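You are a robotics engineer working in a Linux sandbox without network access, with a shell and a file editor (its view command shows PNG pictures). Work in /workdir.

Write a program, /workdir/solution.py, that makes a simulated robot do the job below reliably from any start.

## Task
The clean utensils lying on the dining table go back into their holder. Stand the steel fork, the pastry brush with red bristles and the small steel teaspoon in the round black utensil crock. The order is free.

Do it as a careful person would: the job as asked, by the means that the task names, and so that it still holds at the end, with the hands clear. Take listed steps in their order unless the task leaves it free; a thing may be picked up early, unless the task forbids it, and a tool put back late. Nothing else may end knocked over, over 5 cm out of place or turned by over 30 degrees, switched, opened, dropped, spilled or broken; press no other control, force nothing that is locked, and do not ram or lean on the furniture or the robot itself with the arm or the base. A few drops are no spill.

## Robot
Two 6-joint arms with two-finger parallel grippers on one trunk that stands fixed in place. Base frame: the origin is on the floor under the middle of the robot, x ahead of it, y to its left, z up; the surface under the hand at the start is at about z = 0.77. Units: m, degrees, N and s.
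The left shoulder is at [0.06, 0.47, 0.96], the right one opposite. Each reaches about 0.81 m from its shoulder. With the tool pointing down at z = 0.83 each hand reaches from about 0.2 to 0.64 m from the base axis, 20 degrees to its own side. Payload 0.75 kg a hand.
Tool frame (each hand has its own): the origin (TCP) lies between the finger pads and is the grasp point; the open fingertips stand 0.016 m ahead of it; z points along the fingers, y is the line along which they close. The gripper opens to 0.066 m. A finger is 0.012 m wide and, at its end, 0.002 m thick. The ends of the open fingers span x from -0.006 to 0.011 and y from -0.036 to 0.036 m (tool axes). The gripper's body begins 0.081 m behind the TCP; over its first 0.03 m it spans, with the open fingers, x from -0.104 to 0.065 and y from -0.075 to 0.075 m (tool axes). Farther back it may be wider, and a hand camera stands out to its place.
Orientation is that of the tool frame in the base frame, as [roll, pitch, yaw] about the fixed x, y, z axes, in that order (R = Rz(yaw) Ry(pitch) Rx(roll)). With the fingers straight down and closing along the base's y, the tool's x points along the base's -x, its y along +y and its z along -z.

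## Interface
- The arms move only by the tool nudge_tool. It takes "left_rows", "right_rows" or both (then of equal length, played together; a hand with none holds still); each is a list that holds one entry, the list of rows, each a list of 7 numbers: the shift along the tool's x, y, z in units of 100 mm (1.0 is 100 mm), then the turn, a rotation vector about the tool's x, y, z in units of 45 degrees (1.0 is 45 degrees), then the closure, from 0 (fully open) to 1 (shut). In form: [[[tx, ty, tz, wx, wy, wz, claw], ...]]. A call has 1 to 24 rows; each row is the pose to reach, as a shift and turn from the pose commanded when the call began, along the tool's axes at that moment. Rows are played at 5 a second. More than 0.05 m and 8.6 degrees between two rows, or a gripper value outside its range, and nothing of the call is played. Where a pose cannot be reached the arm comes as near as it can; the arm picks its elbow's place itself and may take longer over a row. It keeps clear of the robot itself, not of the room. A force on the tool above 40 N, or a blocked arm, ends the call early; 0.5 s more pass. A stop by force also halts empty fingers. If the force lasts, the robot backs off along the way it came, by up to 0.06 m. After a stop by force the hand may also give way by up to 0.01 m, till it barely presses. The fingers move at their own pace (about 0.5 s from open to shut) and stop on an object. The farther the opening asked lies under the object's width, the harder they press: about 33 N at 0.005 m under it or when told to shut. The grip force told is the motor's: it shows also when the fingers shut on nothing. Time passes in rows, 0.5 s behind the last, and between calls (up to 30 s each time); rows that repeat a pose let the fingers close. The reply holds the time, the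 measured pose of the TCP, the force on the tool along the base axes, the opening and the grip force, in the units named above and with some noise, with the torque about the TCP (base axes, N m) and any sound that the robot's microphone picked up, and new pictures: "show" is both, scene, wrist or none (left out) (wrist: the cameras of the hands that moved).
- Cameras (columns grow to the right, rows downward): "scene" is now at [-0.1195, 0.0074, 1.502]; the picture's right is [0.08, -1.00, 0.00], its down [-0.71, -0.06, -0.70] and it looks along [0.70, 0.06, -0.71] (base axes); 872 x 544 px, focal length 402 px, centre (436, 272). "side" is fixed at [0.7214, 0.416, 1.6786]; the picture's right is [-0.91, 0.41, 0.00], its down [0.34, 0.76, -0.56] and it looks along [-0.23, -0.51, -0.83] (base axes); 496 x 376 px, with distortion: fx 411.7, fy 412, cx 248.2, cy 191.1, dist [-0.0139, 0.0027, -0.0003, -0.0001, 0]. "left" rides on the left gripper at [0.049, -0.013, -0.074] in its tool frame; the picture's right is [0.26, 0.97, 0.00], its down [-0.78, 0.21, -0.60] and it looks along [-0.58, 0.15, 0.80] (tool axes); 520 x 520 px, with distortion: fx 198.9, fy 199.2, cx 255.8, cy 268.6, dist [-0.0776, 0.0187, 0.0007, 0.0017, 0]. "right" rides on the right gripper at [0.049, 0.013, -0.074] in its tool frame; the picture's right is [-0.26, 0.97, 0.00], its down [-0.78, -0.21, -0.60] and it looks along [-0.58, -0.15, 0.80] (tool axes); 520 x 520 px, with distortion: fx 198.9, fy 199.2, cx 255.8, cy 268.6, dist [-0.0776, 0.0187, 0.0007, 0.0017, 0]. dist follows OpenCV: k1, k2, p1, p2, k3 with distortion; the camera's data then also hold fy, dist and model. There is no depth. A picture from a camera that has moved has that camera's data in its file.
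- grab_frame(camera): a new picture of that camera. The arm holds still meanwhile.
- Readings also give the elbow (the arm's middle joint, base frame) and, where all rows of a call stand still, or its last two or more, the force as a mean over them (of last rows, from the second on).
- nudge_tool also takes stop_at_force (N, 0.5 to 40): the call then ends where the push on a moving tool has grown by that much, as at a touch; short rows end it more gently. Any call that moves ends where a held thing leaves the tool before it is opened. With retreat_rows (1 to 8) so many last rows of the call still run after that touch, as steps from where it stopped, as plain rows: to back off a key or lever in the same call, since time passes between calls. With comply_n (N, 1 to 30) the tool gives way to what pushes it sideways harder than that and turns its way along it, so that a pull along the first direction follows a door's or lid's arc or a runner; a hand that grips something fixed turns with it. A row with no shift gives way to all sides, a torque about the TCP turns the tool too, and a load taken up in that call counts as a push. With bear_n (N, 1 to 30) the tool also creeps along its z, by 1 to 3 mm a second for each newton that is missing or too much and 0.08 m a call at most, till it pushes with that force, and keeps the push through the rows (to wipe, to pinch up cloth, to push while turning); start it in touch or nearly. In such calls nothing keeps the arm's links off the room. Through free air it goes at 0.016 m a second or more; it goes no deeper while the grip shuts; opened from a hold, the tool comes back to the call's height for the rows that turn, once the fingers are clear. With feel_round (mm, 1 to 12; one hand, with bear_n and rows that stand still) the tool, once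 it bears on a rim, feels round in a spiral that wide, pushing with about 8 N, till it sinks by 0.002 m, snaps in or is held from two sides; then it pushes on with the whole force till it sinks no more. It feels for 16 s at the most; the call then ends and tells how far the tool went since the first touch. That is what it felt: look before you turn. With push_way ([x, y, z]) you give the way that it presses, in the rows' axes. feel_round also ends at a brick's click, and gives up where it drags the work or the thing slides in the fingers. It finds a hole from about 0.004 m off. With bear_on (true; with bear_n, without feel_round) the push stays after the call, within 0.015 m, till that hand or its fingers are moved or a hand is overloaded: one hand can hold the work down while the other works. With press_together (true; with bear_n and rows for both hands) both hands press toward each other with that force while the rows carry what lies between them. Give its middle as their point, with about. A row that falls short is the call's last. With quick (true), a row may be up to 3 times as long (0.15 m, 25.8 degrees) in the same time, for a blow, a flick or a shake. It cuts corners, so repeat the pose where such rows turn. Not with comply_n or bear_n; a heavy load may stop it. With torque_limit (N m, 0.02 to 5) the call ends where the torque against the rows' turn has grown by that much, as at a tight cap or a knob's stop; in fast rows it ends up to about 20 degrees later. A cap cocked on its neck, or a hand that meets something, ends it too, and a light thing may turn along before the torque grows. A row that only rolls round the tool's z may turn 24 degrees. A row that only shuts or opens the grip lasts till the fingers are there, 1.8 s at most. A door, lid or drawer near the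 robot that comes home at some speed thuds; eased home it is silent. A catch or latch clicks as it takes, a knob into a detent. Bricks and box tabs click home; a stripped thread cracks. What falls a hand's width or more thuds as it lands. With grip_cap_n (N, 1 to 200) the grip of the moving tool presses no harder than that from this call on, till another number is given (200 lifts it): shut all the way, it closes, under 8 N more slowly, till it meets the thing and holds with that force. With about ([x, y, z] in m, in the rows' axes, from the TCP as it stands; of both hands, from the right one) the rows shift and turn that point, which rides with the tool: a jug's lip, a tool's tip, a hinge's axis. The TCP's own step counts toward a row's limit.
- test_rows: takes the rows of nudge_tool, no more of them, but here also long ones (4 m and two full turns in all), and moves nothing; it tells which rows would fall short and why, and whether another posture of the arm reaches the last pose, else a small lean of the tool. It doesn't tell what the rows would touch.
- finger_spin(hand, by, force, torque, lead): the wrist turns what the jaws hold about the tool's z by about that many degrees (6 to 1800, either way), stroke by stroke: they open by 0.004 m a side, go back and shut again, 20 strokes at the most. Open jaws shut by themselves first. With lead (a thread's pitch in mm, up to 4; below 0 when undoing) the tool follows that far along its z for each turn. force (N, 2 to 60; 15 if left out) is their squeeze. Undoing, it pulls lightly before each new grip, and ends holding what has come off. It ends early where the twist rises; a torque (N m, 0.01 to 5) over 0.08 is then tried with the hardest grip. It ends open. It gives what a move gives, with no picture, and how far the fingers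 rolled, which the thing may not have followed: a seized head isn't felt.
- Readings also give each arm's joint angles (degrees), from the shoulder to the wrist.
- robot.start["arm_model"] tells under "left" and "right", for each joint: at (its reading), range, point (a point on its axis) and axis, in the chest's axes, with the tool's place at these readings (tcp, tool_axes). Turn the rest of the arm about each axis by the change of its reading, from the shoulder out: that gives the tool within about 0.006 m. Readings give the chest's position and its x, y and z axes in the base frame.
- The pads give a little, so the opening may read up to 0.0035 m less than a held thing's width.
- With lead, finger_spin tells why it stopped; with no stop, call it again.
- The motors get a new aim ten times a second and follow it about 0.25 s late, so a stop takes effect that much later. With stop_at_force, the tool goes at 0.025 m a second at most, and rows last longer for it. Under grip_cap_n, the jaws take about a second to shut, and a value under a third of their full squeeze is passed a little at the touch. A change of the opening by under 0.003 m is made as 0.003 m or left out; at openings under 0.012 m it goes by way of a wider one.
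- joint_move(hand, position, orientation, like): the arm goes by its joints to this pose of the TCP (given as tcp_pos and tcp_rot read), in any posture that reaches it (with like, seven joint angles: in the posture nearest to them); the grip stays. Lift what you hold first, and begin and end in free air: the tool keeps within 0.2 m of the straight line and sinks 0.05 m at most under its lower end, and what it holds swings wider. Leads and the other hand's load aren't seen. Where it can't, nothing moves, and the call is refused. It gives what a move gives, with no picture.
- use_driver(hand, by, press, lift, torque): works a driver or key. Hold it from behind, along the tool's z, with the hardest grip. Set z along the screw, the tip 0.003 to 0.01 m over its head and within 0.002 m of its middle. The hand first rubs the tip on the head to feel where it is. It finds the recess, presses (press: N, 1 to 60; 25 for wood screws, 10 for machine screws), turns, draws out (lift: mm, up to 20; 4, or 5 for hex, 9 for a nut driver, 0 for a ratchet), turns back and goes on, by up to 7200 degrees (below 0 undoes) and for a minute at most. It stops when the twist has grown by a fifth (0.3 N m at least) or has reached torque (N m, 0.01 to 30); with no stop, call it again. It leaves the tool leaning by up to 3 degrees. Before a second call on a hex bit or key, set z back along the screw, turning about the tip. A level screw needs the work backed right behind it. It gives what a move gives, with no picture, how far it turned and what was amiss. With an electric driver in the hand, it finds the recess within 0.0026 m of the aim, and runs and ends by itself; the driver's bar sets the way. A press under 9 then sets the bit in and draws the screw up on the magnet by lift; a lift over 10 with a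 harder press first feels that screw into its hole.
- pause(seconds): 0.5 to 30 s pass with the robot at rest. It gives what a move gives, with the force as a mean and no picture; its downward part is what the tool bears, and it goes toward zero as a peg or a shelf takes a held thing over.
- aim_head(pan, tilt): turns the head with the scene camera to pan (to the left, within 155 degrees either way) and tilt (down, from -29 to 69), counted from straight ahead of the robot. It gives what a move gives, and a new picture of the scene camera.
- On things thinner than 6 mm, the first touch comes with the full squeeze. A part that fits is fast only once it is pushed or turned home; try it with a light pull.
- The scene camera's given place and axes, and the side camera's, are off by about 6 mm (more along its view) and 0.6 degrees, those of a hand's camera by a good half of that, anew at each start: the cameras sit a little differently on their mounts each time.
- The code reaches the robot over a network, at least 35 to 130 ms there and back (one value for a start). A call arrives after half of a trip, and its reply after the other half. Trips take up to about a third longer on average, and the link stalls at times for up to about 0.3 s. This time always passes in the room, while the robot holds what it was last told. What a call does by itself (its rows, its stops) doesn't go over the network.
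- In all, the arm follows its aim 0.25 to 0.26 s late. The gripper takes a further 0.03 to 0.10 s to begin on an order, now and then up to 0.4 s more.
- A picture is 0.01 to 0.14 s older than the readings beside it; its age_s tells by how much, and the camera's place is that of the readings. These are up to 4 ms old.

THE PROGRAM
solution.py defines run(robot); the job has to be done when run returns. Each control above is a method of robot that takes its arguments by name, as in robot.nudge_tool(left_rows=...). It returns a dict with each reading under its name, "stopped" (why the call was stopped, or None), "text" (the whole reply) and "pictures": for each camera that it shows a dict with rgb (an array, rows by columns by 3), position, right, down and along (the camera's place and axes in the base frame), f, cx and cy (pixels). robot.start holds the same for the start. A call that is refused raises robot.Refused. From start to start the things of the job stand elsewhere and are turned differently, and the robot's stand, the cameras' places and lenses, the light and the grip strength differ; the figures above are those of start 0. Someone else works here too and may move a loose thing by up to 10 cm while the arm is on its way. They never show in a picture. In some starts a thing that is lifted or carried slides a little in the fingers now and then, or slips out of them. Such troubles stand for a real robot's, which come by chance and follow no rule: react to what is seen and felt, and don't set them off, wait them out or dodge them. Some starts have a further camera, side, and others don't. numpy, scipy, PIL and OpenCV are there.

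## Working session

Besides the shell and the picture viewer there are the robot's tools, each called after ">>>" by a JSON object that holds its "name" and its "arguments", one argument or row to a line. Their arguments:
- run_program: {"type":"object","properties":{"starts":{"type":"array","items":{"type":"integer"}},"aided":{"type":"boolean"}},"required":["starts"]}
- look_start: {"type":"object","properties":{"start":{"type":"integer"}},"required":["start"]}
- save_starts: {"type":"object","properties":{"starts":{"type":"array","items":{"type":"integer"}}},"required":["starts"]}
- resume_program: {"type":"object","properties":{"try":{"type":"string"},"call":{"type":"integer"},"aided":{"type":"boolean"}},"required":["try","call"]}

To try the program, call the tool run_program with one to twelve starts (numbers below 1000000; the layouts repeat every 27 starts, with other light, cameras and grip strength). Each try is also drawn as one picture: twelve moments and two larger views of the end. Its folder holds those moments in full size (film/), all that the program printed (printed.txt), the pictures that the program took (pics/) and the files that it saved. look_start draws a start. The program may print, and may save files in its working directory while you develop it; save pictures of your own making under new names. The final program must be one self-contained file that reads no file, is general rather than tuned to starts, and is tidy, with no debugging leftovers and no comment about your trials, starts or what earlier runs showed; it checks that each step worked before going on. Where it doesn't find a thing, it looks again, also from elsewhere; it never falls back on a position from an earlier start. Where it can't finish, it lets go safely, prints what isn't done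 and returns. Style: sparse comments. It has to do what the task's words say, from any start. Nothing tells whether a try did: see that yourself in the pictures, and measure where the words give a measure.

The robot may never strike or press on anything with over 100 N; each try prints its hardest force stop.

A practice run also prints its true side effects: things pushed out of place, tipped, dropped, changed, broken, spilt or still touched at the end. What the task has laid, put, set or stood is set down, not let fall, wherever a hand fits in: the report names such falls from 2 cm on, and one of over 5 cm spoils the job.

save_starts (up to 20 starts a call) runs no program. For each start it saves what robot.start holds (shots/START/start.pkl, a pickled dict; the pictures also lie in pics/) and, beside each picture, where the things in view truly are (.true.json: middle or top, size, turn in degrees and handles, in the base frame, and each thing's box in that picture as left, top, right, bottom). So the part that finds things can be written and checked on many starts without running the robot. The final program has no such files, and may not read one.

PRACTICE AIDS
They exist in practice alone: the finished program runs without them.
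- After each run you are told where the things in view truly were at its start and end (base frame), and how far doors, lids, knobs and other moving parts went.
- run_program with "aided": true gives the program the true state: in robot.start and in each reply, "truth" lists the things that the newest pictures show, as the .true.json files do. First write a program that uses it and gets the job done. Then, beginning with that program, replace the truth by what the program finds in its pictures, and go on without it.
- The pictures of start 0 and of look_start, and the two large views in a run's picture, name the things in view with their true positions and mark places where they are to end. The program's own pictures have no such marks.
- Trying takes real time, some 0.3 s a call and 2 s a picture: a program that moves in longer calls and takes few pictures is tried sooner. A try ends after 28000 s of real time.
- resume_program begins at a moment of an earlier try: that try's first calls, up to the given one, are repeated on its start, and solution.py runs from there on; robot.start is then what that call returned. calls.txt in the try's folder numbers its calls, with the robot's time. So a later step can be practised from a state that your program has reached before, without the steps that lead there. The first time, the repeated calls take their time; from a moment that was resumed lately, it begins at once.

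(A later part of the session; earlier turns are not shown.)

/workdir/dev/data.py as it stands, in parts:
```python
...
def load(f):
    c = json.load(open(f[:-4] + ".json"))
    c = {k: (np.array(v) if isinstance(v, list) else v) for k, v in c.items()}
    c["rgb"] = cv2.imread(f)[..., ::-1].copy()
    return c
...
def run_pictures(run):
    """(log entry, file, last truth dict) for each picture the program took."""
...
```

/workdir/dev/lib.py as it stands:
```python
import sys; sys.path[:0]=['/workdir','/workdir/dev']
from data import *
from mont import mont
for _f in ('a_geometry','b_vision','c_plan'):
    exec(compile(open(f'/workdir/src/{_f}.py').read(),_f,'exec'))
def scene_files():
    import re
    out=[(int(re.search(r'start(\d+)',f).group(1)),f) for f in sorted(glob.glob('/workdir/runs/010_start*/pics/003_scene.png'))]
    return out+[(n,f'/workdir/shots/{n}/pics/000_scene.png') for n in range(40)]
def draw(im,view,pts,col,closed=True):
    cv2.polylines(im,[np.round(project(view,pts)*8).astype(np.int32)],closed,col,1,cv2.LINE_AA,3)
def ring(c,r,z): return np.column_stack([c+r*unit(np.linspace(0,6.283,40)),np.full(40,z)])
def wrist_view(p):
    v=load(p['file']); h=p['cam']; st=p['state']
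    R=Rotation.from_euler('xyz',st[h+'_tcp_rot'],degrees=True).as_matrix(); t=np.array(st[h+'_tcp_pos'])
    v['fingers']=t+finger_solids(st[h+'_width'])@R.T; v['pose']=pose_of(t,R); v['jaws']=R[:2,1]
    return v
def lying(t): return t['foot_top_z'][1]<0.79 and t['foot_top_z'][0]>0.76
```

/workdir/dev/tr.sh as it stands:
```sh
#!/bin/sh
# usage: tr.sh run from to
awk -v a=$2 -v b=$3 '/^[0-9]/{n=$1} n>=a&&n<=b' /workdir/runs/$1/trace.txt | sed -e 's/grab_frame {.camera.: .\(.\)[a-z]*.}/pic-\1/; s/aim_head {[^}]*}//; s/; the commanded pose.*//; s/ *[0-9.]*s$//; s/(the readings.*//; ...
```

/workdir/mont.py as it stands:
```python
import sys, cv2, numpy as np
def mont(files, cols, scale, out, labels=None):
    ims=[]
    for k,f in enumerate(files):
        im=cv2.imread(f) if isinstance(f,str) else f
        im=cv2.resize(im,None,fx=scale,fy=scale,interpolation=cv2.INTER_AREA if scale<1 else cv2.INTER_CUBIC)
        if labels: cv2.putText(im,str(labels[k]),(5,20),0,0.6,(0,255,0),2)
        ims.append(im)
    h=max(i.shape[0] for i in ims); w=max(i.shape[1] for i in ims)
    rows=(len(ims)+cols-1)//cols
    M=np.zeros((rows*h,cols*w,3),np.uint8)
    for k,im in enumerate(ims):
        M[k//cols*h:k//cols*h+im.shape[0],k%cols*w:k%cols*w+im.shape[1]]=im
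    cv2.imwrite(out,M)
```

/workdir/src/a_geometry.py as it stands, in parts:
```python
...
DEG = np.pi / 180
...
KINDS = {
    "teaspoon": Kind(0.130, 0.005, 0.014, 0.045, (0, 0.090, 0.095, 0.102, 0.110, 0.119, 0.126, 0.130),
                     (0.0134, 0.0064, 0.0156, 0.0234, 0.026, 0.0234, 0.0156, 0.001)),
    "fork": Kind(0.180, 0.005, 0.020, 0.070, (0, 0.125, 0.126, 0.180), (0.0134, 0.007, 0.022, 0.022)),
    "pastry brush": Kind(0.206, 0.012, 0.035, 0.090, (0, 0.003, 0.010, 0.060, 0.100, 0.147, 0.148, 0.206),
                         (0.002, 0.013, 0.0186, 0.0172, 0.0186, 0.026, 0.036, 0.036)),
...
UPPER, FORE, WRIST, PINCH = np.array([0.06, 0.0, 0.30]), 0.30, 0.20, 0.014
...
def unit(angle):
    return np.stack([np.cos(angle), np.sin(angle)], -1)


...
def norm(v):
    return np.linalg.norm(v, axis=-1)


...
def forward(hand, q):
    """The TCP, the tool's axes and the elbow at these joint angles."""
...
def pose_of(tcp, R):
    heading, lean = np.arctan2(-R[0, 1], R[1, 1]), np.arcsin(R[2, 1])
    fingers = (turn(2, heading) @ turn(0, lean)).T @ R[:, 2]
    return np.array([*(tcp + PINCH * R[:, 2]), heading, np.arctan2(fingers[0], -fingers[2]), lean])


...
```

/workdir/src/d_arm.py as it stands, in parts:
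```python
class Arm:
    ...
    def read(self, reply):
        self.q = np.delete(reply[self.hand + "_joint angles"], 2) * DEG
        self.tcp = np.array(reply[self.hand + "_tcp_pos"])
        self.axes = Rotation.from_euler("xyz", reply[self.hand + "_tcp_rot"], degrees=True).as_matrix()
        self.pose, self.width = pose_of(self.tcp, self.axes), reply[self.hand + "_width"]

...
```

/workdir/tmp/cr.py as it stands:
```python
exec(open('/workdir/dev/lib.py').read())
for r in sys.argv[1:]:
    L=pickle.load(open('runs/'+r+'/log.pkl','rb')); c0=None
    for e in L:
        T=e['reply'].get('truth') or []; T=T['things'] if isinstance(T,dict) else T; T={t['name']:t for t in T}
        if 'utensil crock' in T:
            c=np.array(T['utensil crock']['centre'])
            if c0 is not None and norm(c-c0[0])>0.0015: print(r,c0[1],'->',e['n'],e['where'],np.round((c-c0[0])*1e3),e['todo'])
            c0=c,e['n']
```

>>> {"name": "run_program", "arguments": {
  "starts": [297,299,303,305,306,308,309,313,314,317,319,320],
  "aided": true
}}

```text
start 297: the program ran to its end; ended at 419 s after 185 calls; force stops 0; side effects: black pot was pushed out of place; picture: runs/031_start297/film.png
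truly, at the start (base frame, m): teaspoon middle [0.548, 0.199, 0.772], turned 177.0 degrees; utensil crock middle [0.749, -0.179, 0.855], turned 138.0 degrees; pastry brush middle [0.493, 0.031, 0.776], turned 8.0 degrees; fork middle [0.585, -0.17, 0.772], turned -93.0 degrees
truly, at the end (base frame, m): teaspoon middle [0.818, -0.144, 0.839], turned -32.0 degrees; utensil crock middle [0.808, -0.198, 0.855], turned -176.0 degrees; pastry brush middle [0.774, -0.182, 0.872], turned 13.0 degrees; fork middle [0.772, -0.2, 0.859], turned 24.0 degrees
teaspoon: it is no longer there
fork: stopped in row 9 (right hand): the held thing left the tool
Not done: the fork is not to be seen.

start 299: the program ran to its end; ended at 416 s after 190 calls; force stops 1, the hardest at 40 N; side effects: none; picture: runs/031_start299/film.png
truly, at the start (base frame, m): teaspoon middle [0.43, 0.147, 0.772], turned 123.0 degrees; utensil crock middle [0.772, -0.229, 0.855], turned 94.0 degrees; pastry brush middle [0.622, 0.093, 0.776], turned 38.0 degrees; fork middle [0.503, -0.083, 0.772], turned 159.0 degrees
truly, at the end (base frame, m): teaspoon middle [0.722, -0.233, 0.838], turned 15.0 degrees; utensil crock middle [0.772, -0.229, 0.855], turned 94.0 degrees; pastry brush middle [0.739, -0.193, 0.875], turned -8.0 degrees; fork middle [0.751, -0.272, 0.862], turned 34.0 degrees
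teaspoon: it is no longer there
pastry brush: it cannot be taken as planned
pastry brush: it cannot be taken as planned
pastry brush: it cannot be taken as planned
The teaspoon, the fork and the pastry brush stand in the crock.

start 303: the program ran to its end; ended at 371 s after 164 calls; force stops 0; side effects: none; picture: runs/031_start303/film.png
truly, at the start (base frame, m): teaspoon middle [0.658, 0.212, 0.772], turned -67.0 degrees; utensil crock middle [0.723, -0.258, 0.855], turned -31.0 degrees; pastry brush middle [0.621, 0.066, 0.776], turned 160.0 degrees; fork middle [0.415, -0.026, 0.772], turned 86.0 degrees
truly, at the end (base frame, m): teaspoon middle [0.764, -0.25, 0.838], turned -171.0 degrees; utensil crock middle [0.723, -0.258, 0.855], turned -31.0 degrees; pastry brush middle [0.688, -0.223, 0.876], turned -14.0 degrees; fork middle [0.692, -0.28, 0.86], turned 53.0 degrees
fork: stopped in row 7 (right hand): the held thing left the tool
The teaspoon, the fork and the pastry brush stand in the crock.

start 305: the program ran to its end; ended at 302 s after 140 calls; force stops 0; side effects: none; picture: runs/031_start305/film.png
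truly, at the start (base frame, m): teaspoon middle [0.579, 0.228, 0.772], turned -16.0 degrees; utensil crock middle [0.69, -0.077, 0.855], turned -67.0 degrees; pastry brush middle [0.551, 0.075, 0.776], turned -96.0 degrees; fork middle [0.457, -0.088, 0.772], turned 96.0 degrees
truly, at the end (base frame, m): teaspoon middle [0.671, -0.121, 0.837], turned 90.0 degrees; utensil crock middle [0.69, -0.077, 0.855], turned -67.0 degrees; pastry brush middle [0.691, -0.118, 0.874], turned 67.0 degrees; fork middle [0.655, -0.063, 0.859], turned 6.0 degrees
The teaspoon, the fork and the pastry brush stand in the crock.

start 306: the program ran to its end; ended at 330 s after 148 calls; force stops 1, the hardest at 40 N; side effects: none; picture: runs/031_start306/film.png
truly, at the start (base frame, m): teaspoon middle [0.617, 0.299, 0.772], turned -56.0 degrees; utensil crock middle [0.696, -0.192, 0.855], turned -139.0 degrees; pastry brush middle [0.505, 0.102, 0.776], turned 8.0 degrees; fork middle [0.43, -0.036, 0.772], turned 16.0 degrees
truly, at the end (base frame, m): teaspoon middle [0.725, -0.159, 0.836], turned -164.0 degrees; utensil crock middle [0.696, -0.192, 0.855], turned -139.0 degrees; pastry brush middle [0.66, -0.223, 0.875], turned 67.0 degrees; fork middle [0.734, -0.209, 0.862], turned -163.0 degrees
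teaspoon: it is no longer there
The teaspoon, the fork and the pastry brush stand in the crock.

start 308: the program ran to its end; ended at 308 s after 140 calls; force stops 0; side effects: none; picture: runs/031_start308/film.png
truly, at the start (base frame, m): teaspoon middle [0.409, 0.139, 0.772], turned -172.0 degrees; utensil crock middle [0.457, -0.147, 0.855], turned -90.0 degrees; pastry brush middle [0.442, 0.055, 0.776], turned -2.0 degrees; fork middle [0.46, -0.017, 0.772], turned 177.0 degrees
truly, at the end (base frame, m): teaspoon middle [0.443, -0.112, 0.836], turned -54.0 degrees; utensil crock middle [0.457, -0.147, 0.855], turned -90.0 degrees; pastry brush middle [0.5, -0.158, 0.875], turned -173.0 degrees; fork middle [0.485, -0.114, 0.861], turned -87.0 degrees
The teaspoon, the fork and the pastry brush stand in the crock.

start 309: the program ran to its end; ended at 259 s after 124 calls; force stops 0; side effects: none; picture: runs/031_start309/film.png
truly, at the start (base frame, m): teaspoon middle [0.686, 0.251, 0.772], turned 55.0 degrees; utensil crock middle [0.613, -0.056, 0.855], turned 168.0 degrees; pastry brush middle [0.49, 0.214, 0.776], turned -27.0 degrees; fork middle [0.41, 0.118, 0.772], turned -176.0 degrees
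truly, at the end (base frame, m): teaspoon middle [0.632, -0.02, 0.836], turned -124.0 degrees; utensil crock middle [0.613, -0.056, 0.855], turned 168.0 degrees; pastry brush middle [0.582, -0.02, 0.875], turned -76.0 degrees; fork middle [0.573, -0.078, 0.862], turned -4.0 degrees
teaspoon: it is no longer there
The teaspoon, the fork and the pastry brush stand in the crock.

start 313: the program ran to its end; ended at 289 s after 135 calls; force stops 0; side effects: none; picture: runs/031_start313/film.png
truly, at the start (base frame, m): teaspoon middle [0.486, 0.235, 0.772], turned 1.0 degrees; utensil crock middle [0.741, -0.221, 0.855], turned 22.0 degrees; pastry brush middle [0.678, 0.135, 0.776], turned 156.0 degrees; fork middle [0.453, 0.068, 0.772], turned 69.0 degrees
truly, at the end (base frame, m): teaspoon middle [0.704, -0.238, 0.835], turned 43.0 degrees; utensil crock middle [0.741, -0.221, 0.855], turned 22.0 degrees; pastry brush middle [0.71, -0.189, 0.875], turned -11.0 degrees; fork middle [0.698, -0.224, 0.859], turned 61.0 degrees
The teaspoon, the fork and the pastry brush stand in the crock.

start 314: the program ran to its end; ended at 346 s after 159 calls; force stops 0; side effects: none; picture: runs/031_start314/film.png
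truly, at the start (base frame, m): teaspoon middle [0.708, 0.308, 0.772], turned 71.0 degrees; utensil crock middle [0.657, -0.135, 0.855], turned 13.0 degrees; pastry brush middle [0.476, 0.15, 0.776], turned 172.0 degrees; fork middle [0.473, 0.013, 0.772], turned 67.0 degrees
truly, at the end (base frame, m): teaspoon middle [0.698, -0.13, 0.836], turned 171.0 degrees; utensil crock middle [0.657, -0.135, 0.855], turned 13.0 degrees; pastry brush middle [0.618, -0.16, 0.875], turned 76.0 degrees; fork middle [0.697, -0.132, 0.861], turned -163.0 degrees
The teaspoon, the fork and the pastry brush stand in the crock.

start 317: the program ran to its end; ended at 417 s after 192 calls; force stops 0; side effects: none; picture: runs/031_start317/film.png
truly, at the start (base frame, m): teaspoon middle [0.486, 0.227, 0.772], turned 156.0 degrees; utensil crock middle [0.583, -0.156, 0.855], turned -161.0 degrees; pastry brush middle [0.6, 0.105, 0.776], turned 180.0 degrees; fork middle [0.611, 0.043, 0.772], turned -172.0 degrees
truly, at the end (base frame, m): teaspoon middle [0.63, -0.157, 0.838], turned -175.0 degrees; utensil crock middle [0.583, -0.156, 0.855], turned -161.0 degrees; pastry brush middle [0.624, -0.18, 0.875], turned 157.0 degrees; fork middle [0.565, -0.112, 0.862], turned -74.0 degrees
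teaspoon: it is no longer there
The teaspoon, the fork and the pastry brush stand in the crock.

start 319: the program ran to its end; ended at 385 s after 183 calls; force stops 0; side effects: none; picture: runs/031_start319/film.png
truly, at the start (base frame, m): teaspoon middle [0.518, 0.274, 0.772], turned -32.0 degrees; utensil crock middle [0.49, -0.186, 0.855], turned -170.0 degrees; pastry brush middle [0.627, 0.108, 0.776], turned -165.0 degrees; fork middle [0.432, -0.048, 0.772], turned 6.0 degrees
truly, at the end (base frame, m): teaspoon middle [0.564, -0.301, 0.838], turned 122.0 degrees; utensil crock middle [0.543, -0.258, 0.855], turned -177.0 degrees; pastry brush middle [0.59, -0.257, 0.877], turned -18.0 degrees; fork middle [0.561, -0.224, 0.861], turned -125.0 degrees
pastry brush: stopped in row 1 (left hand): the held thing left the tool
pastry brush: stopped in row 10 (right hand): the held thing left the tool
The teaspoon, the fork and the pastry brush stand in the crock.

start 320: the program ran to its end; ended at 370 s after 172 calls; force stops 0; side effects: none; picture: runs/031_start320/film.png
truly, at the start (base frame, m): teaspoon middle [0.579, 0.138, 0.772], turned 151.0 degrees; utensil crock middle [0.744, -0.285, 0.855], turned -43.0 degrees; pastry brush middle [0.491, -0.037, 0.776], turned 177.0 degrees; fork middle [0.546, -0.197, 0.772], turned 99.0 degrees
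truly, at the end (base frame, m): teaspoon middle [0.789, -0.298, 0.838], turned 160.0 degrees; utensil crock middle [0.744, -0.285, 0.855], turned -42.0 degrees; pastry brush middle [0.71, -0.245, 0.877], turned -24.0 degrees; fork middle [0.705, -0.316, 0.863], turned 53.0 degrees
teaspoon: the fingers missed it
teaspoon: stopped in row 19 (left hand): the held thing left the tool
The teaspoon, the fork and the pastry brush stand in the crock.
```

```bash
cd /workdir; python3 tmp/cr.py $(ls runs | grep ^031); grep -n "left the tool" runs/031_start297/trace.txt | cut -c1-100
```

```text
031_start297 109 -> 110 advance>stand>move [19.  5. 13.] ['fork', 'pastry brush']
031_start297 112 -> 113 advance>stand>move [9. 4. 4.] ['fork', 'pastry brush']
031_start297 116 -> 117 advance>stand>move [ 31. -28. -17.] ['fork', 'pastry brush']
031_start319 26 -> 27 advance>stand>pick>sight>travel [ 45. -72.   0.] ['teaspoon', 'fork', 'pastry brush']
031_start319 51 -> 52 advance>stand>move [ 4. -4.  4.] ['teaspoon', 'fork', 'pastry brush']
031_start319 53 -> 54 advance>stand>settle>move [ 3.  4. -4.] ['teaspoon', 'fork', 'pastry brush']
208:117 advance>stand>move r t255 rows 9 [0.7215 -0.1612 0.9353] h-0 t72.3 l-0.2 F1 w0.0000 g16 stop
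```

View /workdir/runs/031_start297/film.png

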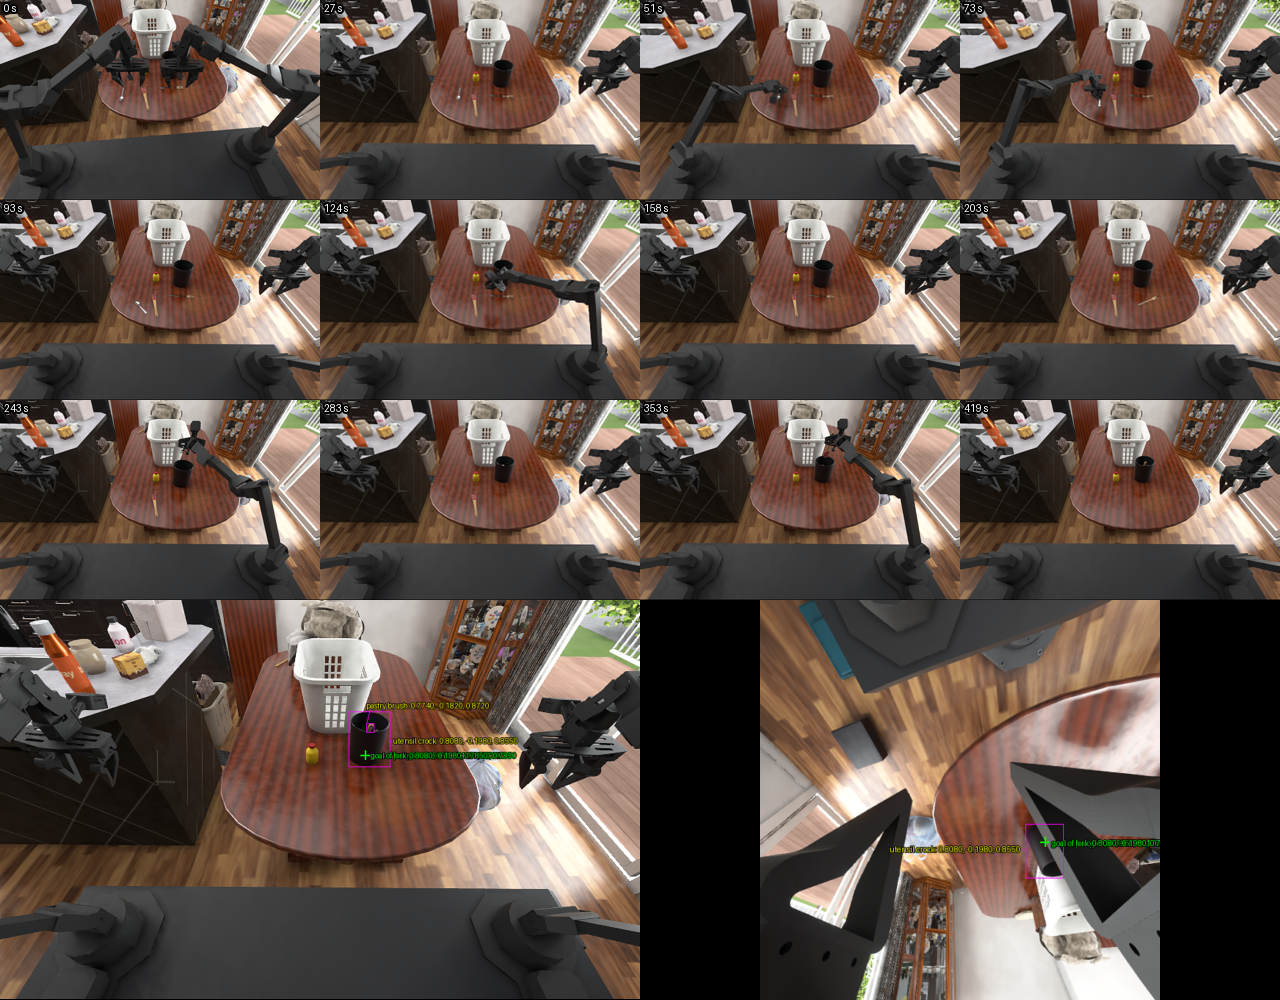

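```bash
cd /workdir && dev/tr.sh 031_start297 99 119 | sed 's/te \[[^;]*; //'; dev/tr.sh 031_start319 46 56; cat > tmp/w.py <<'F'
exec(open('/workdir/dev/lib.py').read())
P=run_pictures('runs/'+sys.argv[1]); a,b=map(int,sys.argv[2:4])
ims=[cv2.imread(p['file']) if p['cam']!='scene' else cv2.resize(cv2.imread(p['file'])[20:280,380:640],(520,520)) for p in P if a<=p['n']<=b]
print([(p['n'],p['cam']) for p in P if a<=p['n']<=b])
cv2.imwrite('tmp/m.png',cv2.resize(np.hstack(ims),None,fx=0.8,fy=0.8,interpolation=cv2.INTER_AREA))
F
python3 tmp/w.py 031_start297 108 118
```

```text
99 advance>stand>pick>touch_down>move r t223 r4 [0.5086 -0.1626 0.7787] h121 t-24.9 l-0.1 F9 w0.0360 g0 miss [ 0.4 -0.1 1.4] 
100 advance>stand>pick>touch_down r t224 r3 [0.5089 -0.1624 0.7759] h121 t-25.0 l-0.2 F10 w0.0360 g0
101 advance>stand>pick>touch_down r t225 r3 [0.5092 -0.1622 0.7759] h121 t-25.1 l-0.3 F16 w0.0367 g2
102 advance>stand>pick>touch_down r t226 r2 [0.5089 -0.1624 0.7759] h121 t-25.1 l-0.2 F8 w0.0360 g0
103 advance>stand>pick>look_closely>look pic-r fo [0.538, -0.214, 0.772] y-62 z[0.77, 0.775]
# closely (0.541 -0.220 y-62 s0.51)
# touch 0.0012 -0.0006 0.0016
104 advance>stand>pick>grip r t228 r3 [0.5081 -0.1631 0.7756] h122 t-25.2 l0.1 F7 w0.0110 g20
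105 advance>stand>pick>move r t230 r8 [0.5069 -0.1638 0.8130] h121 t-25.2 l0.3 F9 w0.0108 g20 miss [-1.2 -0.7 -2.6] 
# release c1.4 [0.7222 -0.1580 0.9541 h0 t74] foot[-17. 22.] head[-61. 22.] fo in21.2 b-65
106 advance>stand>travel r t234 r18 [0.5947 -0.1678 0.9321] h76 t-3.5 l-36.8 F16 w0.0108 g20
107 advance>stand>travel r t239 r18 [0.6499 -0.1899 1.0906] h13 t54.6 l-27.4 F12 w0.0108 g20
108 advance>stand>travel r t243 r18 [0.7313 -0.1802 1.1275] h-0 t73.1 l-0.0 F31 w0.0108 g20 miss [ 0.1 -0.2 -4.3] 
109 advance>stand>crock_moved pic-s fo [0.761, -0.17, 1.076] y6 z[0.999, 1.153]
# crock [ 0.7635 -0.18 ] 0.6539
110 advance>stand>move r t247 r15 [0.7265 -0.1696 1.0294] h-0 t74.0 l-0.0 F8 w0.0108 g20 miss [ 0.3 -1.8 4.3] 
111 advance>stand>look pic-r fo [0.773, -0.16, 0.99] y3 z[0.933, 1.046]
# rim None
112 advance>stand>crock_moved pic-s fo [0.773, -0.16, 0.99] y3 z[0.933, 1.046]
# crock [ 0.8365 -0.178 ] 0.2510
113 advance>stand>move r t249 r6 [0.7209 -0.1553 0.9892] h0 t74.9 l0.1 F12 w0.0110 g20 miss [-1.2 2.7 12. ] 
114 advance>stand>look pic-r fo [0.771, -0.147, 0.954] y1 z[0.905, 1.002]
# rim None
115 advance>stand>settle>move r t250 r3 [0.7206 -0.1549 0.9879] h0 t74.8 l0.3 F10 w0.0110 g20 miss [-1.6 3.1 10.8] 
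116 advance>stand>settle>move r t252 r3 [0.7197 -0.1548 0.9856] h0 t74.6 l0.4 F14 w0.0110 g20 miss [-2.5 3.2 8.4] 
117 advance>stand>move r t255 r9 [0.7215 -0.1612 0.9353] h-0 t72.3 l-0.2 F1 w0.0000 g16 stopped in row 9 (right hand): the held thing left the tool
118 advance>stand>move r t260 r23 [0.7294 -0.1791 1.1326] h0 t73.5 l0.9 F24 w0.0000 g16 miss [-1.7 0.9 0.8] 
119 clear_hands>travel r t263 r14 [0.5235 -0.2810 1.1342] h0 t61.0 l1.8 F15 w0.0000 g16

46 advance>stand>travel r t96 r17 [0.4961 -0.2429 1.0890] h114 t-38.0 l0.1 F14 w0.0109 g33 miss [-1.7 0. 0.6] 
47 advance>stand>crock_moved pic-s te [0.495, -0.239, 1.043] y110 z[0.979, 1.106]
# crock [ 0.558 -0.2725] 0.6829
# release c0.5 [0.5758 -0.3124 0.9119 h114 t-38] foot[ 4. -8.] head[ 26. -59.] te in11.5 b55
48 advance>stand>travel r t98 r6 [0.5488 -0.3090 1.0907] h114 t-38.3 l-0.3 F20 w0.0109 g33 miss [-0.3 0.6 2.4] 
49 advance>stand>move r t101 r13 [0.5722 -0.3061 0.9802] h114 t-38.1 l0.4 F31 w0.0109 g33 miss [-0.5 -0.7 -2.3] 
50 advance>stand>look pic-r te [0.57, -0.303, 0.934] y110 z[0.87, 0.998]
# rim None
51 advance>stand>crock_moved pic-s te [0.57, -0.303, 0.934] y110 z[0.87, 0.998]
# crock [ 0.558 -0.273] 0.6772
52 advance>stand>move r t104 r8 [0.5737 -0.3098 0.9350] h114 t-38.2 l-0.2 F8 w0.0109 g33 miss [-2.1 2.6 0.2] 
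53 advance>stand>look pic-r te [0.571, -0.306, 0.889] y108 z[0.825, 0.953]
# rim [ 0.543 -0.2625 0.9305]
# release c0.6 [0.5624 -0.3061 0.9119 h114 t-38] foot[ 4. -8.] head[ 26. -59.] te in11.5 b55
54 advance>stand>settle>move r t106 r5 [0.5613 -0.3063 0.9275] h114 t-38.3 l0.3 F28 w0.0109 g33 miss [-1.1 -0.2 -1.3] 
55 advance>stand>move r t109 r12 [0.5615 -0.3043 0.9070] h114 t-38.0 l0.1 F6 w0.0109 g34 miss [-0.9 1.9 1.1] 
56 advance>stand>debug_look>look pic-r te [0.559, -0.301, 0.861] y109 z[0.797, 0.925]
[(109, 'scene'), (111, 'right'), (112, 'scene'), (114, 'right')]
```

View /workdir/tmp/m.png

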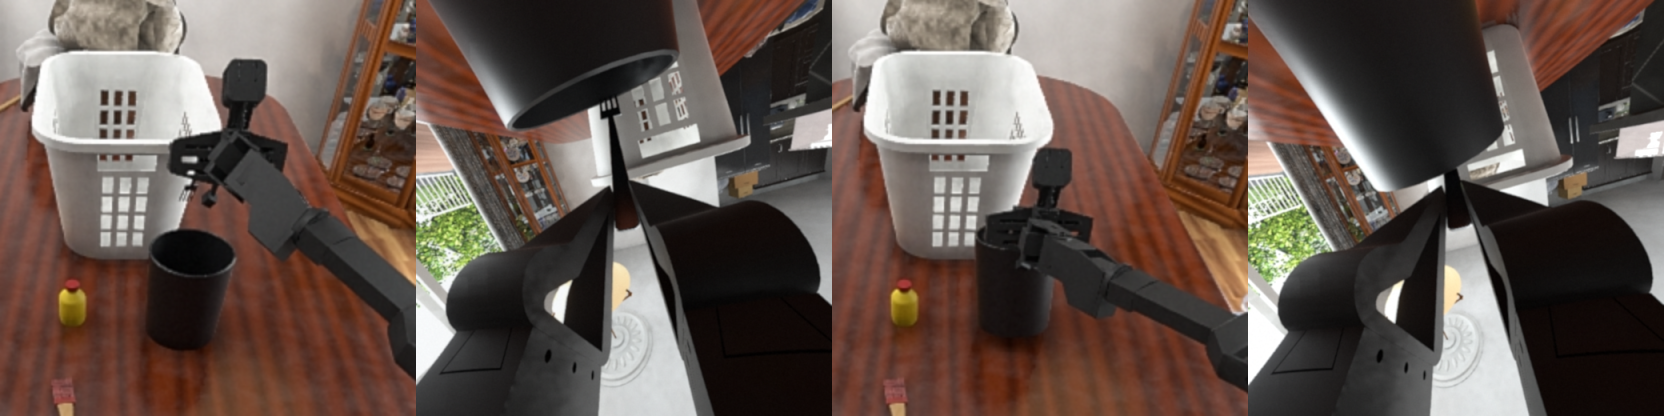

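```bash
cd /workdir && cat > tmp/dr.py <<'F'
exec(open('/workdir/dev/lib.py').read())
import os
rows=[]
for r in sorted(sum((glob.glob(a) for a in sys.argv[1:]),[])):
    if not os.path.exists(r+'/log.pkl'): continue
    L=pickle.load(open(r+'/log.pkl','rb')); slips=sum('left the tool' in (e['reply'].get('stopped') or '') for e in L)
    st=None; fresh=False
    for e in L:
        d=e.get('data',{})
        if 'right_tcp_pos' in e['reply']: st=e['reply']
        if e['where'].endswith('pick>grip'): fresh=True; hand='left' if 'left_rows' in e['kw'] else 'right'
        if 'release' in d: rel,hold=d['release']
        if 'crock' in d and fresh:
            fresh=False; T=e['reply'].get('truth') or []; T=T['things'] if isinstance(T,dict) else T; T={t['name']:t for t in T}
            if hold['name'] not in T: continue
            t=T[hold['name']]; R=Rotation.from_euler('xyz',st[hand+'_tcp_rot'],degrees=True).as_matrix()
            y,ti=np.radians([t['yaw'],t['tilt']]); D=np.r_[unit(y)*abs(np.cos(ti)),-abs(np.sin(ti))]; l=R.T@D
            b=np.arctan2(-l[0],l[2]); pinch=np.array(st[hand+'_tcp_pos'])+PINCH*R[:,2]
            ins=KINDS[hold['name']].length/2-(np.array(t['centre'])-pinch)@D
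            rows.append((hold['name'][:2],st[hand+'_grip_force'],r[5:],hold['angle']/DEG,np.sign(b)*(hold['angle']-b)/DEG,np.arcsin(l[1])/DEG,hold['inset']*1e3,ins*1e3,slips))
for n in ('te','fo','pa'):
    print(n,' | '.join('g%.0f %s b%.0f d%.0f%s'%(x[1],x[2][-3:],x[3],x[4],'*'*bool(x[8])) for x in sorted(rows) if x[0]==n))
    print('  sideways sd',np.std([x[5] for x in rows if x[0]==n]).round(1))
F
python3 tmp/dr.py 'runs/016*' 'runs/024*' 'runs/029*' 'runs/03*'
```

```text
te g20 283 b55 d-3 | g20 297 b54 d4* | g20 299 b60 d1 | g20 267 b75 d2 | g20 313 b54 d-2 | g21 251 b55 d-1* | g22 274 b54 d1 | g22 320 b70 d5* | g22 197 b60 d3 | g24 271 b65 d3 | g24 295 b55 d-4 | g24 221 b54 d-3* | g24 296 b55 d-2 | g25 305 b60 d3 | g25 201 b65 d1* | g26 273 b60 d1 | g26 228 b59 d2 | g26 259 b75 d1* | g26 213 b64 d3* | g26 204 b54 d2 | g26 266 b70 d-2 | g27 255 b70 d-5* | g27 261 b-60 d1 | g28 308 b54 d1 | g28 252 b75 d0 | g28 317 b55 d2 | g29 243 b55 d4* | g30 227 b54 d1 | g30 245 b55 d1 | g30 249 b70 d1 | g31 224 b70 d-1 | g32 280 b55 d-1 | g32 240 b54 d7* | g32 306 b70 d1 | g32 289 b54 d6 | g33 260 b70 d4 | g33 303 b70 d-2* | g33 208 b-55 d-0 | g33 207 b-59 d1 | g33 216 b54 d3 | g33 218 b60 d-4* | g33 233 b60 d-1 | g33 264 b65 d9 | g33 275 b55 d-3 | g33 285 b55 d0* | g33 309 b70 d1 | g33 226 b55 d3* | g33 277 b55 d6* | g33 314 b70 d-2 | g33 319 b55 d3* | g34 284 b54 d1
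  sideways sd 2.0
fo g20 313 b65 d-2 | g20 297 b-65 d25* | g20 283 b75 d2 | g20 299 b-65 d1 | g22 274 b-80 d-3 | g22 197 b-60 d25 | g22 320 b-65 d2* | g24 296 b75 d-2 | g24 221 b70 d-4* | g24 295 b70 d0 | g25 201 b-75 d3* | g25 271 b69 d1 | g25 305 b-65 d3 | g26 228 b-85 d1 | g26 204 b-75 d0 | g26 273 b69 d9 | g28 308 b-65 d2 | g28 317 b75 d0 | g30 227 b-65 d0 | g31 224 b-65 d8 | g32 206 b-70 d0 | g32 280 b-65 d2 | g32 306 b75 d1 | g32 240 b65 d5* | g33 289 b70 d-6 | g33 319 b70 d-0* | g33 275 b70 d3 | g33 303 b65 d8* | g33 216 b-64 d10 | g33 226 b-65 d15* | g33 314 b75 d1 | g33 207 b-70 d-5 | g33 309 b-84 d-1 | g33 218 b80 d-1* | g33 233 b75 d-3 | g33 284 b60 d10 | g34 208 b69 d-5 | g34 285 b80 d4* | g34 277 b-65 d11*
  sideways sd 1.9
pa g20 297 b-65 d2* | g20 299 b-59 d3 | g20 283 b70 d-2 | g20 313 b-65 d-2 | g22 274 b70 d-4 | g22 197 b75 d-1 | g23 320 b-65 d1* | g24 295 b-60 d-0 | g24 271 b75 d3 | g24 296 b70 d-2 | g24 221 b70 d-2* | g24 201 b-60 d1* | g25 204 b-70 d0 | g25 305 b60 d2 | g26 273 b70 d-3 | g26 213 b-59 d8* | g26 228 b75 d0 | g28 308 b-60 d4 | g28 317 b70 d2 | g30 227 b60 d0 | g31 224 b70 d-1 | g32 240 b60 d0* | g32 280 b-55 d-1 | g32 306 b65 d1 | g32 206 b65 d3 | g33 275 b70 d-1 | g33 207 b-65 d1 | g33 208 b-65 d-4 | g33 216 b-65 d2 | g33 303 b65 d-6* | g33 319 b75 d4* | g33 226 b65 d11* | g33 289 b65 d3 | g33 314 b60 d-4 | g33 218 b-75 d7* | g33 233 b65 d2 | g33 285 b80 d3* | g33 309 b75 d2 | g33 277 b-65 d4* | g34 284 b75 d0
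  sideways sd 1.9
```

```bash
cd /workdir && cat > tmp/cal.py <<'F'
exec(open('/workdir/dev/lib.py').read())
import os
rows=[];miss=[]
for r in sorted(sum((glob.glob(a) for a in sys.argv[1:]),[])):
    if not os.path.exists(r+'/log.pkl'): continue
    L=pickle.load(open(r+'/log.pkl','rb')); cur=None; crock=None; hist=[]
    for e in L:
        d=e.get('data',{}); T=e['reply'].get('truth') or []; T=T['things'] if isinstance(T,dict) else T; T={t['name']:t for t in T}
        if 'utensil crock' in T: crock=np.array(T['utensil crock']['centre'][:2])
        if 'survey' in d: sv=d['survey']; svc=crock; svT=T
        if 'refit' in d: name=d['refit'][0]['hold']['name']; hand=d['refit'][0]['hand']
        if 'touch' in d: cl=d['closely'][0]
        if e['where'].endswith('pick>grip') and name in sv[1] and name in svT:
            off=np.array(sv[1][name]['middle'])-cl['middle']
            if norm(off)<0.04: hist.append((hand,off))
            if 'stand' in e['where'] and norm(off)<0.04:
                cur=dict(run=r[-3:],name=name,hand=hand,scene=sv[0]-svc,sc=sv[0],pick=off,hist=list(hist),rims=[],true=svc,ut=np.array(sv[1][name]['middle'])-svT[name]['centre'][:2]); rows.append(cur)
        if 'rim' in d and cur: cur['rims'].append(None if d['rim'][0] is None else d['rim'][0][:2]-crock)
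        if 'release' in d and cur: cur['tilt']=d['release'][0]['pose'][4]/DEG
        if 'debug_look' in e['where'] and cur and cur['name'] in T:
            t=T[cur['name']]; h=cur['hand']; K=KINDS[cur['name']]; hold=[x['data']['release'][1] for x in L[:e['n']] if 'release' in x.get('data',{})][-1]
            y,ti=np.radians([t['yaw'],t['tilt']]); p=pose_of(np.array(st[h+'_tcp_pos']),Rotation.from_euler('xyz',st[h+'_tcp_rot'],degrees=True).as_matrix())
            cur['handerr']=p[:2]-(np.array(t['centre'][:2])-unit(y)*abs(np.cos(ti))*(K.length/2-hold['inset'])); cur=None
        if 'right_tcp_pos' in e['reply']: st=e['reply']
        if 'goal' in e and (e['where'].endswith('stand>move') or 'stand>settle' in e['where']):
            h=e['hand']; miss.append(((st[h+'_tcp_pos'][2]-forward(h,e['goal'])[0][2])*1e3,r[-3:],e['n'],st[h+'_width']<0.02))
R=[x for x in rows if 'handerr' in x]
def show(t,a): a=np.array(a)*1e3; print('%-28s n%3d mean %s sd %s rms %.1f max %.0f'%(t,len(a),a.mean(0).round(1),a.std(0).round(1),np.sqrt((a**2).sum(1).mean()),norm(a).max()))
show('hand read - true',[x['handerr'] for x in R])
show('scene - true',[x['scene'] for x in R]); show('scene utensil - true',[x['ut'] for x in R]); show('scene - hand frame',[x['scene']-x['handerr'] for x in R])
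for k in (0.5,0.7,1):
    show('less %.1f pick'%k,[x['scene']-x['handerr']-k*x['pick'] for x in R]); show('less %.1f all picks'%k,[x['scene']-x['handerr']-k*np.mean([o for h,o in x['hist']],0) for x in R])
for i in (0,1): show('rim %d - hand frame'%i,[x['rims'][i]-x['handerr'] for x in R if len(x['rims'])>i and x['rims'][i] is not None])
for n in KINDS: print(n,[(lo,sum(lo<=x['tilt']<lo+45 for x in R if x['name']==n),[sum(lo<=x['tilt']<lo+45 and x['rims'][i] is not None for x in R if x['name']==n) for i in (0,1)]) for lo in (-90,-45,0,45)])
print(sorted([(round(m[0],1),*m[1:3]) for m in miss if m[3]])[-12:],len(miss))
pickle.dump(R,open('tmp/cal.pkl','wb'))
F
python3 tmp/cal.py 'runs/024*' 'runs/029*' 'runs/03*'
```

```text
hand read - true             n106 mean [-0.7 -0.5] sd [4.8 7.9] rms 9.3 max 26
scene - true                 n106 mean [ 7.5 -1.9] sd [8.2 7.1] rms 13.3 max 25
scene utensil - true         n106 mean [ 3.3 -0.9] sd [7.7 7.1] rms 11.0 max 23
scene - hand frame           n106 mean [ 8.1 -1.4] sd [ 9.2 10.1] rms 16.0 max 38
less 0.5 pick                n106 mean [ 5.8 -1.6] sd [7.2 7.9] rms 12.3 max 33
less 0.5 all picks           n106 mean [ 5.6 -1.6] sd [7.3 8. ] rms 12.3 max 37
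less 0.7 pick                n106 mean [ 4.8 -1.6] sd [7.1 8. ] rms 11.8 max 31
less 0.7 all picks           n106 mean [ 4.5 -1.7] sd [7.  7.8] rms 11.5 max 36
less 1.0 pick                n106 mean [ 3.4 -1.7] sd [7.6 9.1] rms 12.5 max 33
less 1.0 all picks           n106 mean [ 3.  -1.8] sd [7.1 8.2] rms 11.4 max 36
rim 0 - hand frame           n 52 mean [3.6 5.6] sd [12.  13.5] rms 19.2 max 73
rim 1 - hand frame           n 65 mean [3.5 1.3] sd [6.  6.8] rms 9.8 max 21
teaspoon [(-90, np.int64(25), [np.int64(13), np.int64(24)]), (-45, np.int64(18), [np.int64(15), np.int64(18)]), (0, np.int64(1), [np.int64(1), np.int64(0)]), (45, np.int64(0), [np.int64(0), np.int64(0)])]
fork [(-90, np.int64(18), [np.int64(3), np.int64(8)]), (-45, np.int64(0), [np.int64(0), np.int64(0)]), (0, np.int64(0), [np.int64(0), np.int64(0)]), (45, np.int64(10), [np.int64(6), np.int64(0)])]
pastry brush [(-90, np.int64(23), [np.int64(6), np.int64(15)]), (-45, np.int64(0), [np.int64(0), np.int64(0)]), (0, np.int64(0), [np.int64(0), np.int64(0)]), (45, np.int64(9), [np.int64(8), np.int64(0)])]
[(np.float64(6.0), '218', 195), (np.float64(6.1), '277', 100), (np.float64(6.7), '228', 106), (np.float64(7.3), '274', 131), (np.float64(7.3), '306', 61), (np.float64(8.2), '297', 116), (np.float64(9.7), '273', 152), (np.float64(10.5), '297', 115), (np.float64(11.1), '283', 180), (np.float64(11.5), '297', 159), (np.float64(11.7), '297', 113), (np.float64(15.8), '306', 58)] 492
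```

```bash
cd /workdir && cat > tmp/cal2.py <<'F'
exec(open('/workdir/dev/lib.py').read())
R=pickle.load(open('tmp/cal.pkl','rb'))
for x in R:
    for i,r in enumerate(x['rims']):
        if r is not None and norm(r-x['handerr'])>0.018: print(x['run'],x['name'][:2],'t%.0f'%x['tilt'],i,np.round((r-x['handerr'])*1e3),'prior',np.round((x['scene']-x['handerr'])*1e3),'hand',np.round(x['handerr']*1e3))
def show(t,a): a=np.array(a)*1e3; print('%-28s n%3d mean %s sd %s rms %.1f max %.0f'%(t,len(a),a.mean(0).round(1),a.std(0).round(1),np.sqrt((a**2).sum(1).mean()),norm(a).max()))
def prior(x,k=0.7): return x['scene']-k*np.median([np.clip(o,-.02,.02) for h,o in x['hist']],0)-[0.004,0]
show('prior',[prior(x)-x['handerr'] for x in R])
for w in (0.3,0.5,0.7):
  for i in (0,1):
    S=[x for x in R if x['rims'][i] is not None]
    show('rim%d w%.1f'%(i,w),[prior(x)+w*np.clip(x['rims'][i]-prior(x),-.025,.025)-x['handerr'] for x in S])
for sg in (-1,1):
  for i in (0,1):
    S=[x for x in R if x['rims'][i] is not None and np.sign(x['tilt'])==sg]
    if S: show('rim%d tilt%d'%(i,sg),[x['rims'][i]-x['handerr'] for x in S]); show('   prior there',[prior(x)-x['handerr'] for x in S])
F
python3 tmp/cal2.py; for a in "030_start273 150 156" "030_start283 178 184" "031_start297 157 163" "031_start306 56 63"; do dev/tr.sh $a | grep "^[0-9].*move" | sed 's/advance>stand>//' | cut -c1-130; done
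```

```text
218 te t-76 0 [ 2. 21.] prior [21.  7.] hand [  2. -10.]
228 pa t-84 1 [20.  4.] prior [ 3. -0.] hand [ 2. -2.]
233 fo t-62 1 [16.  8.] prior [ 4. 12.] hand [  6. -12.]
251 te t-71 0 [30. -9.] prior [ 27. -11.] hand [-10.  18.]
251 te t-71 1 [18. -5.] prior [ 27. -11.] hand [-10.  18.]
252 te t-63 0 [32. 23.] prior [18.  0.] hand [1. 1.]
283 fo t-66 0 [-25.  28.] prior [15. -7.] hand [-9.  9.]
289 pa t-74 0 [46. 10.] prior [20.  9.] hand [ -3. -12.]
303 fo t-74 0 [ 1. 33.] prior [24. -4.] hand [-8.  3.]
305 fo t74 0 [ 18. -19.] prior [ 21. -17.] hand [-5. 20.]
313 fo t-74 0 [-34.  65.] prior [16. 11.] hand [ -1. -10.]
314 pa t-69 0 [16. 26.] prior [ 0. 15.] hand [  8. -12.]
320 te t-57 0 [18.  4.] prior [  5. -11.] hand [-5.  3.]
prior                        n106 mean [ 0.9 -1.7] sd [6.9 7.8] rms 10.6 max 33
rim0 w0.3                    n 52 mean [1.7 0.5] sd [5.6 7. ] rms 9.1 max 22
rim1 w0.3                    n 65 mean [ 1.8 -0.5] sd [5.8 6.8] rms 9.2 max 25
rim0 w0.5                    n 52 mean [2.3 1.7] sd [6.  7.5] rms 10.1 max 24
rim1 w0.5                    n 65 mean [ 2.3 -0. ] sd [5.1 6.3] rms 8.4 max 20
rim0 w0.7                    n 52 mean [2.9 2.9] sd [7.1 8.6] rms 11.8 max 29
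rim1 w0.7                    n 65 mean [2.8 0.5] sd [5.  6.1] rms 8.4 max 18
rim0 tilt-1                  n 37 mean [4.5 7. ] sd [13.4 14.3] rms 21.3 max 73
   prior there               n 37 mean [ 1.3 -0.3] sd [7.  7.4] rms 10.3 max 19
rim1 tilt-1                  n 65 mean [3.5 1.3] sd [6.  6.8] rms 9.8 max 21
   prior there               n 65 mean [ 1.1 -1.4] sd [7.5 8.3] rms 11.3 max 33
rim0 tilt1                   n 15 mean [1.4 2.1] sd [ 7.1 10.4] rms 12.8 max 26
   prior there               n 15 mean [-0.6 -3.4] sd [4.8 6.1] rms 8.5 max 20
151 settle>move r t326 r5 [0.6424 -0.2300 0.9679] h-108 t-61.1 l-0.3 F22 w0.0165 g26 miss [-1. -1.3 -2.3] 
152 move r t329 r14 [0.6445 -0.2277 0.9548] h-109 t-62.2 l-0.0 F12 w0.0165 g26 miss [1. 1. 9.9] 
155 move r t334 r13 [0.6416 -0.2293 1.0451] h-108 t-61.1 l0.3 F8 w0.0275 g0 miss [-1.7 -0.6 -0.1] 
178 move r t386 r11 [0.6042 -0.3003 0.9838] h132 t-61.1 l-0.0 F5 w0.0168 g20 miss [-0.8 0.1 2.8] 
180 move r t389 r8 [0.6065 -0.3020 0.9675] h132 t-62.1 l-0.2 F11 w0.0168 g20 miss [ 1.4 -1.6 11.3] 
183 move r t393 r12 [0.6048 -0.3008 1.0548] h133 t-60.9 l0.5 F9 w0.0278 g0 miss [-0.4 1. -3. ] 
157 move r t356 r13 [0.7780 -0.1936 1.0296] h6 t77.8 l-0.1 F5 w0.0166 g20 miss [ 0.5 -2. -0.1] 
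159 move r t359 r11 [0.7713 -0.1930 0.9902] h0 t74.6 l0.2 F9 w0.0166 g20 miss [ 0.8 -0.9 11.7] 
161 settle>move r t360 r2 [0.7697 -0.1917 0.9736] h0 t73.7 l0.1 F6 w0.0166 g20 miss [-0.8 0.4 -4.9] 
162 move r t362 r7 [0.7701 -0.1910 0.9529] h-0 t73.6 l0.2 F5 w0.0166 g20 miss [-0.4 1. -1.1] 
57 crock_moved pic-s te [0.7, -0.194, 1.055] y-157 z[0.991, 1.118]
58 move r t138 r14 [0.7255 -0.1774 1.0103] h-144 t-55.1 l-0.1 F10 w0.0109 g32 miss [-0.2 2.1 16.2] 
60 crock_moved pic-s te [0.716, -0.183, 0.965] y-157 z[0.902, 1.029]
61 move r t141 r6 [0.7318 -0.1733 0.9611] h-144 t-53.9 l-0.1 F10 w0.0109 g32 miss [0. 1.8 7.4] 
63 settle>move r t143 r6 [0.7274 -0.1725 0.9633] h-144 t-53.7 l0.1 F34 w0.0109 g32 miss [1. 1.2 4.7] 
```

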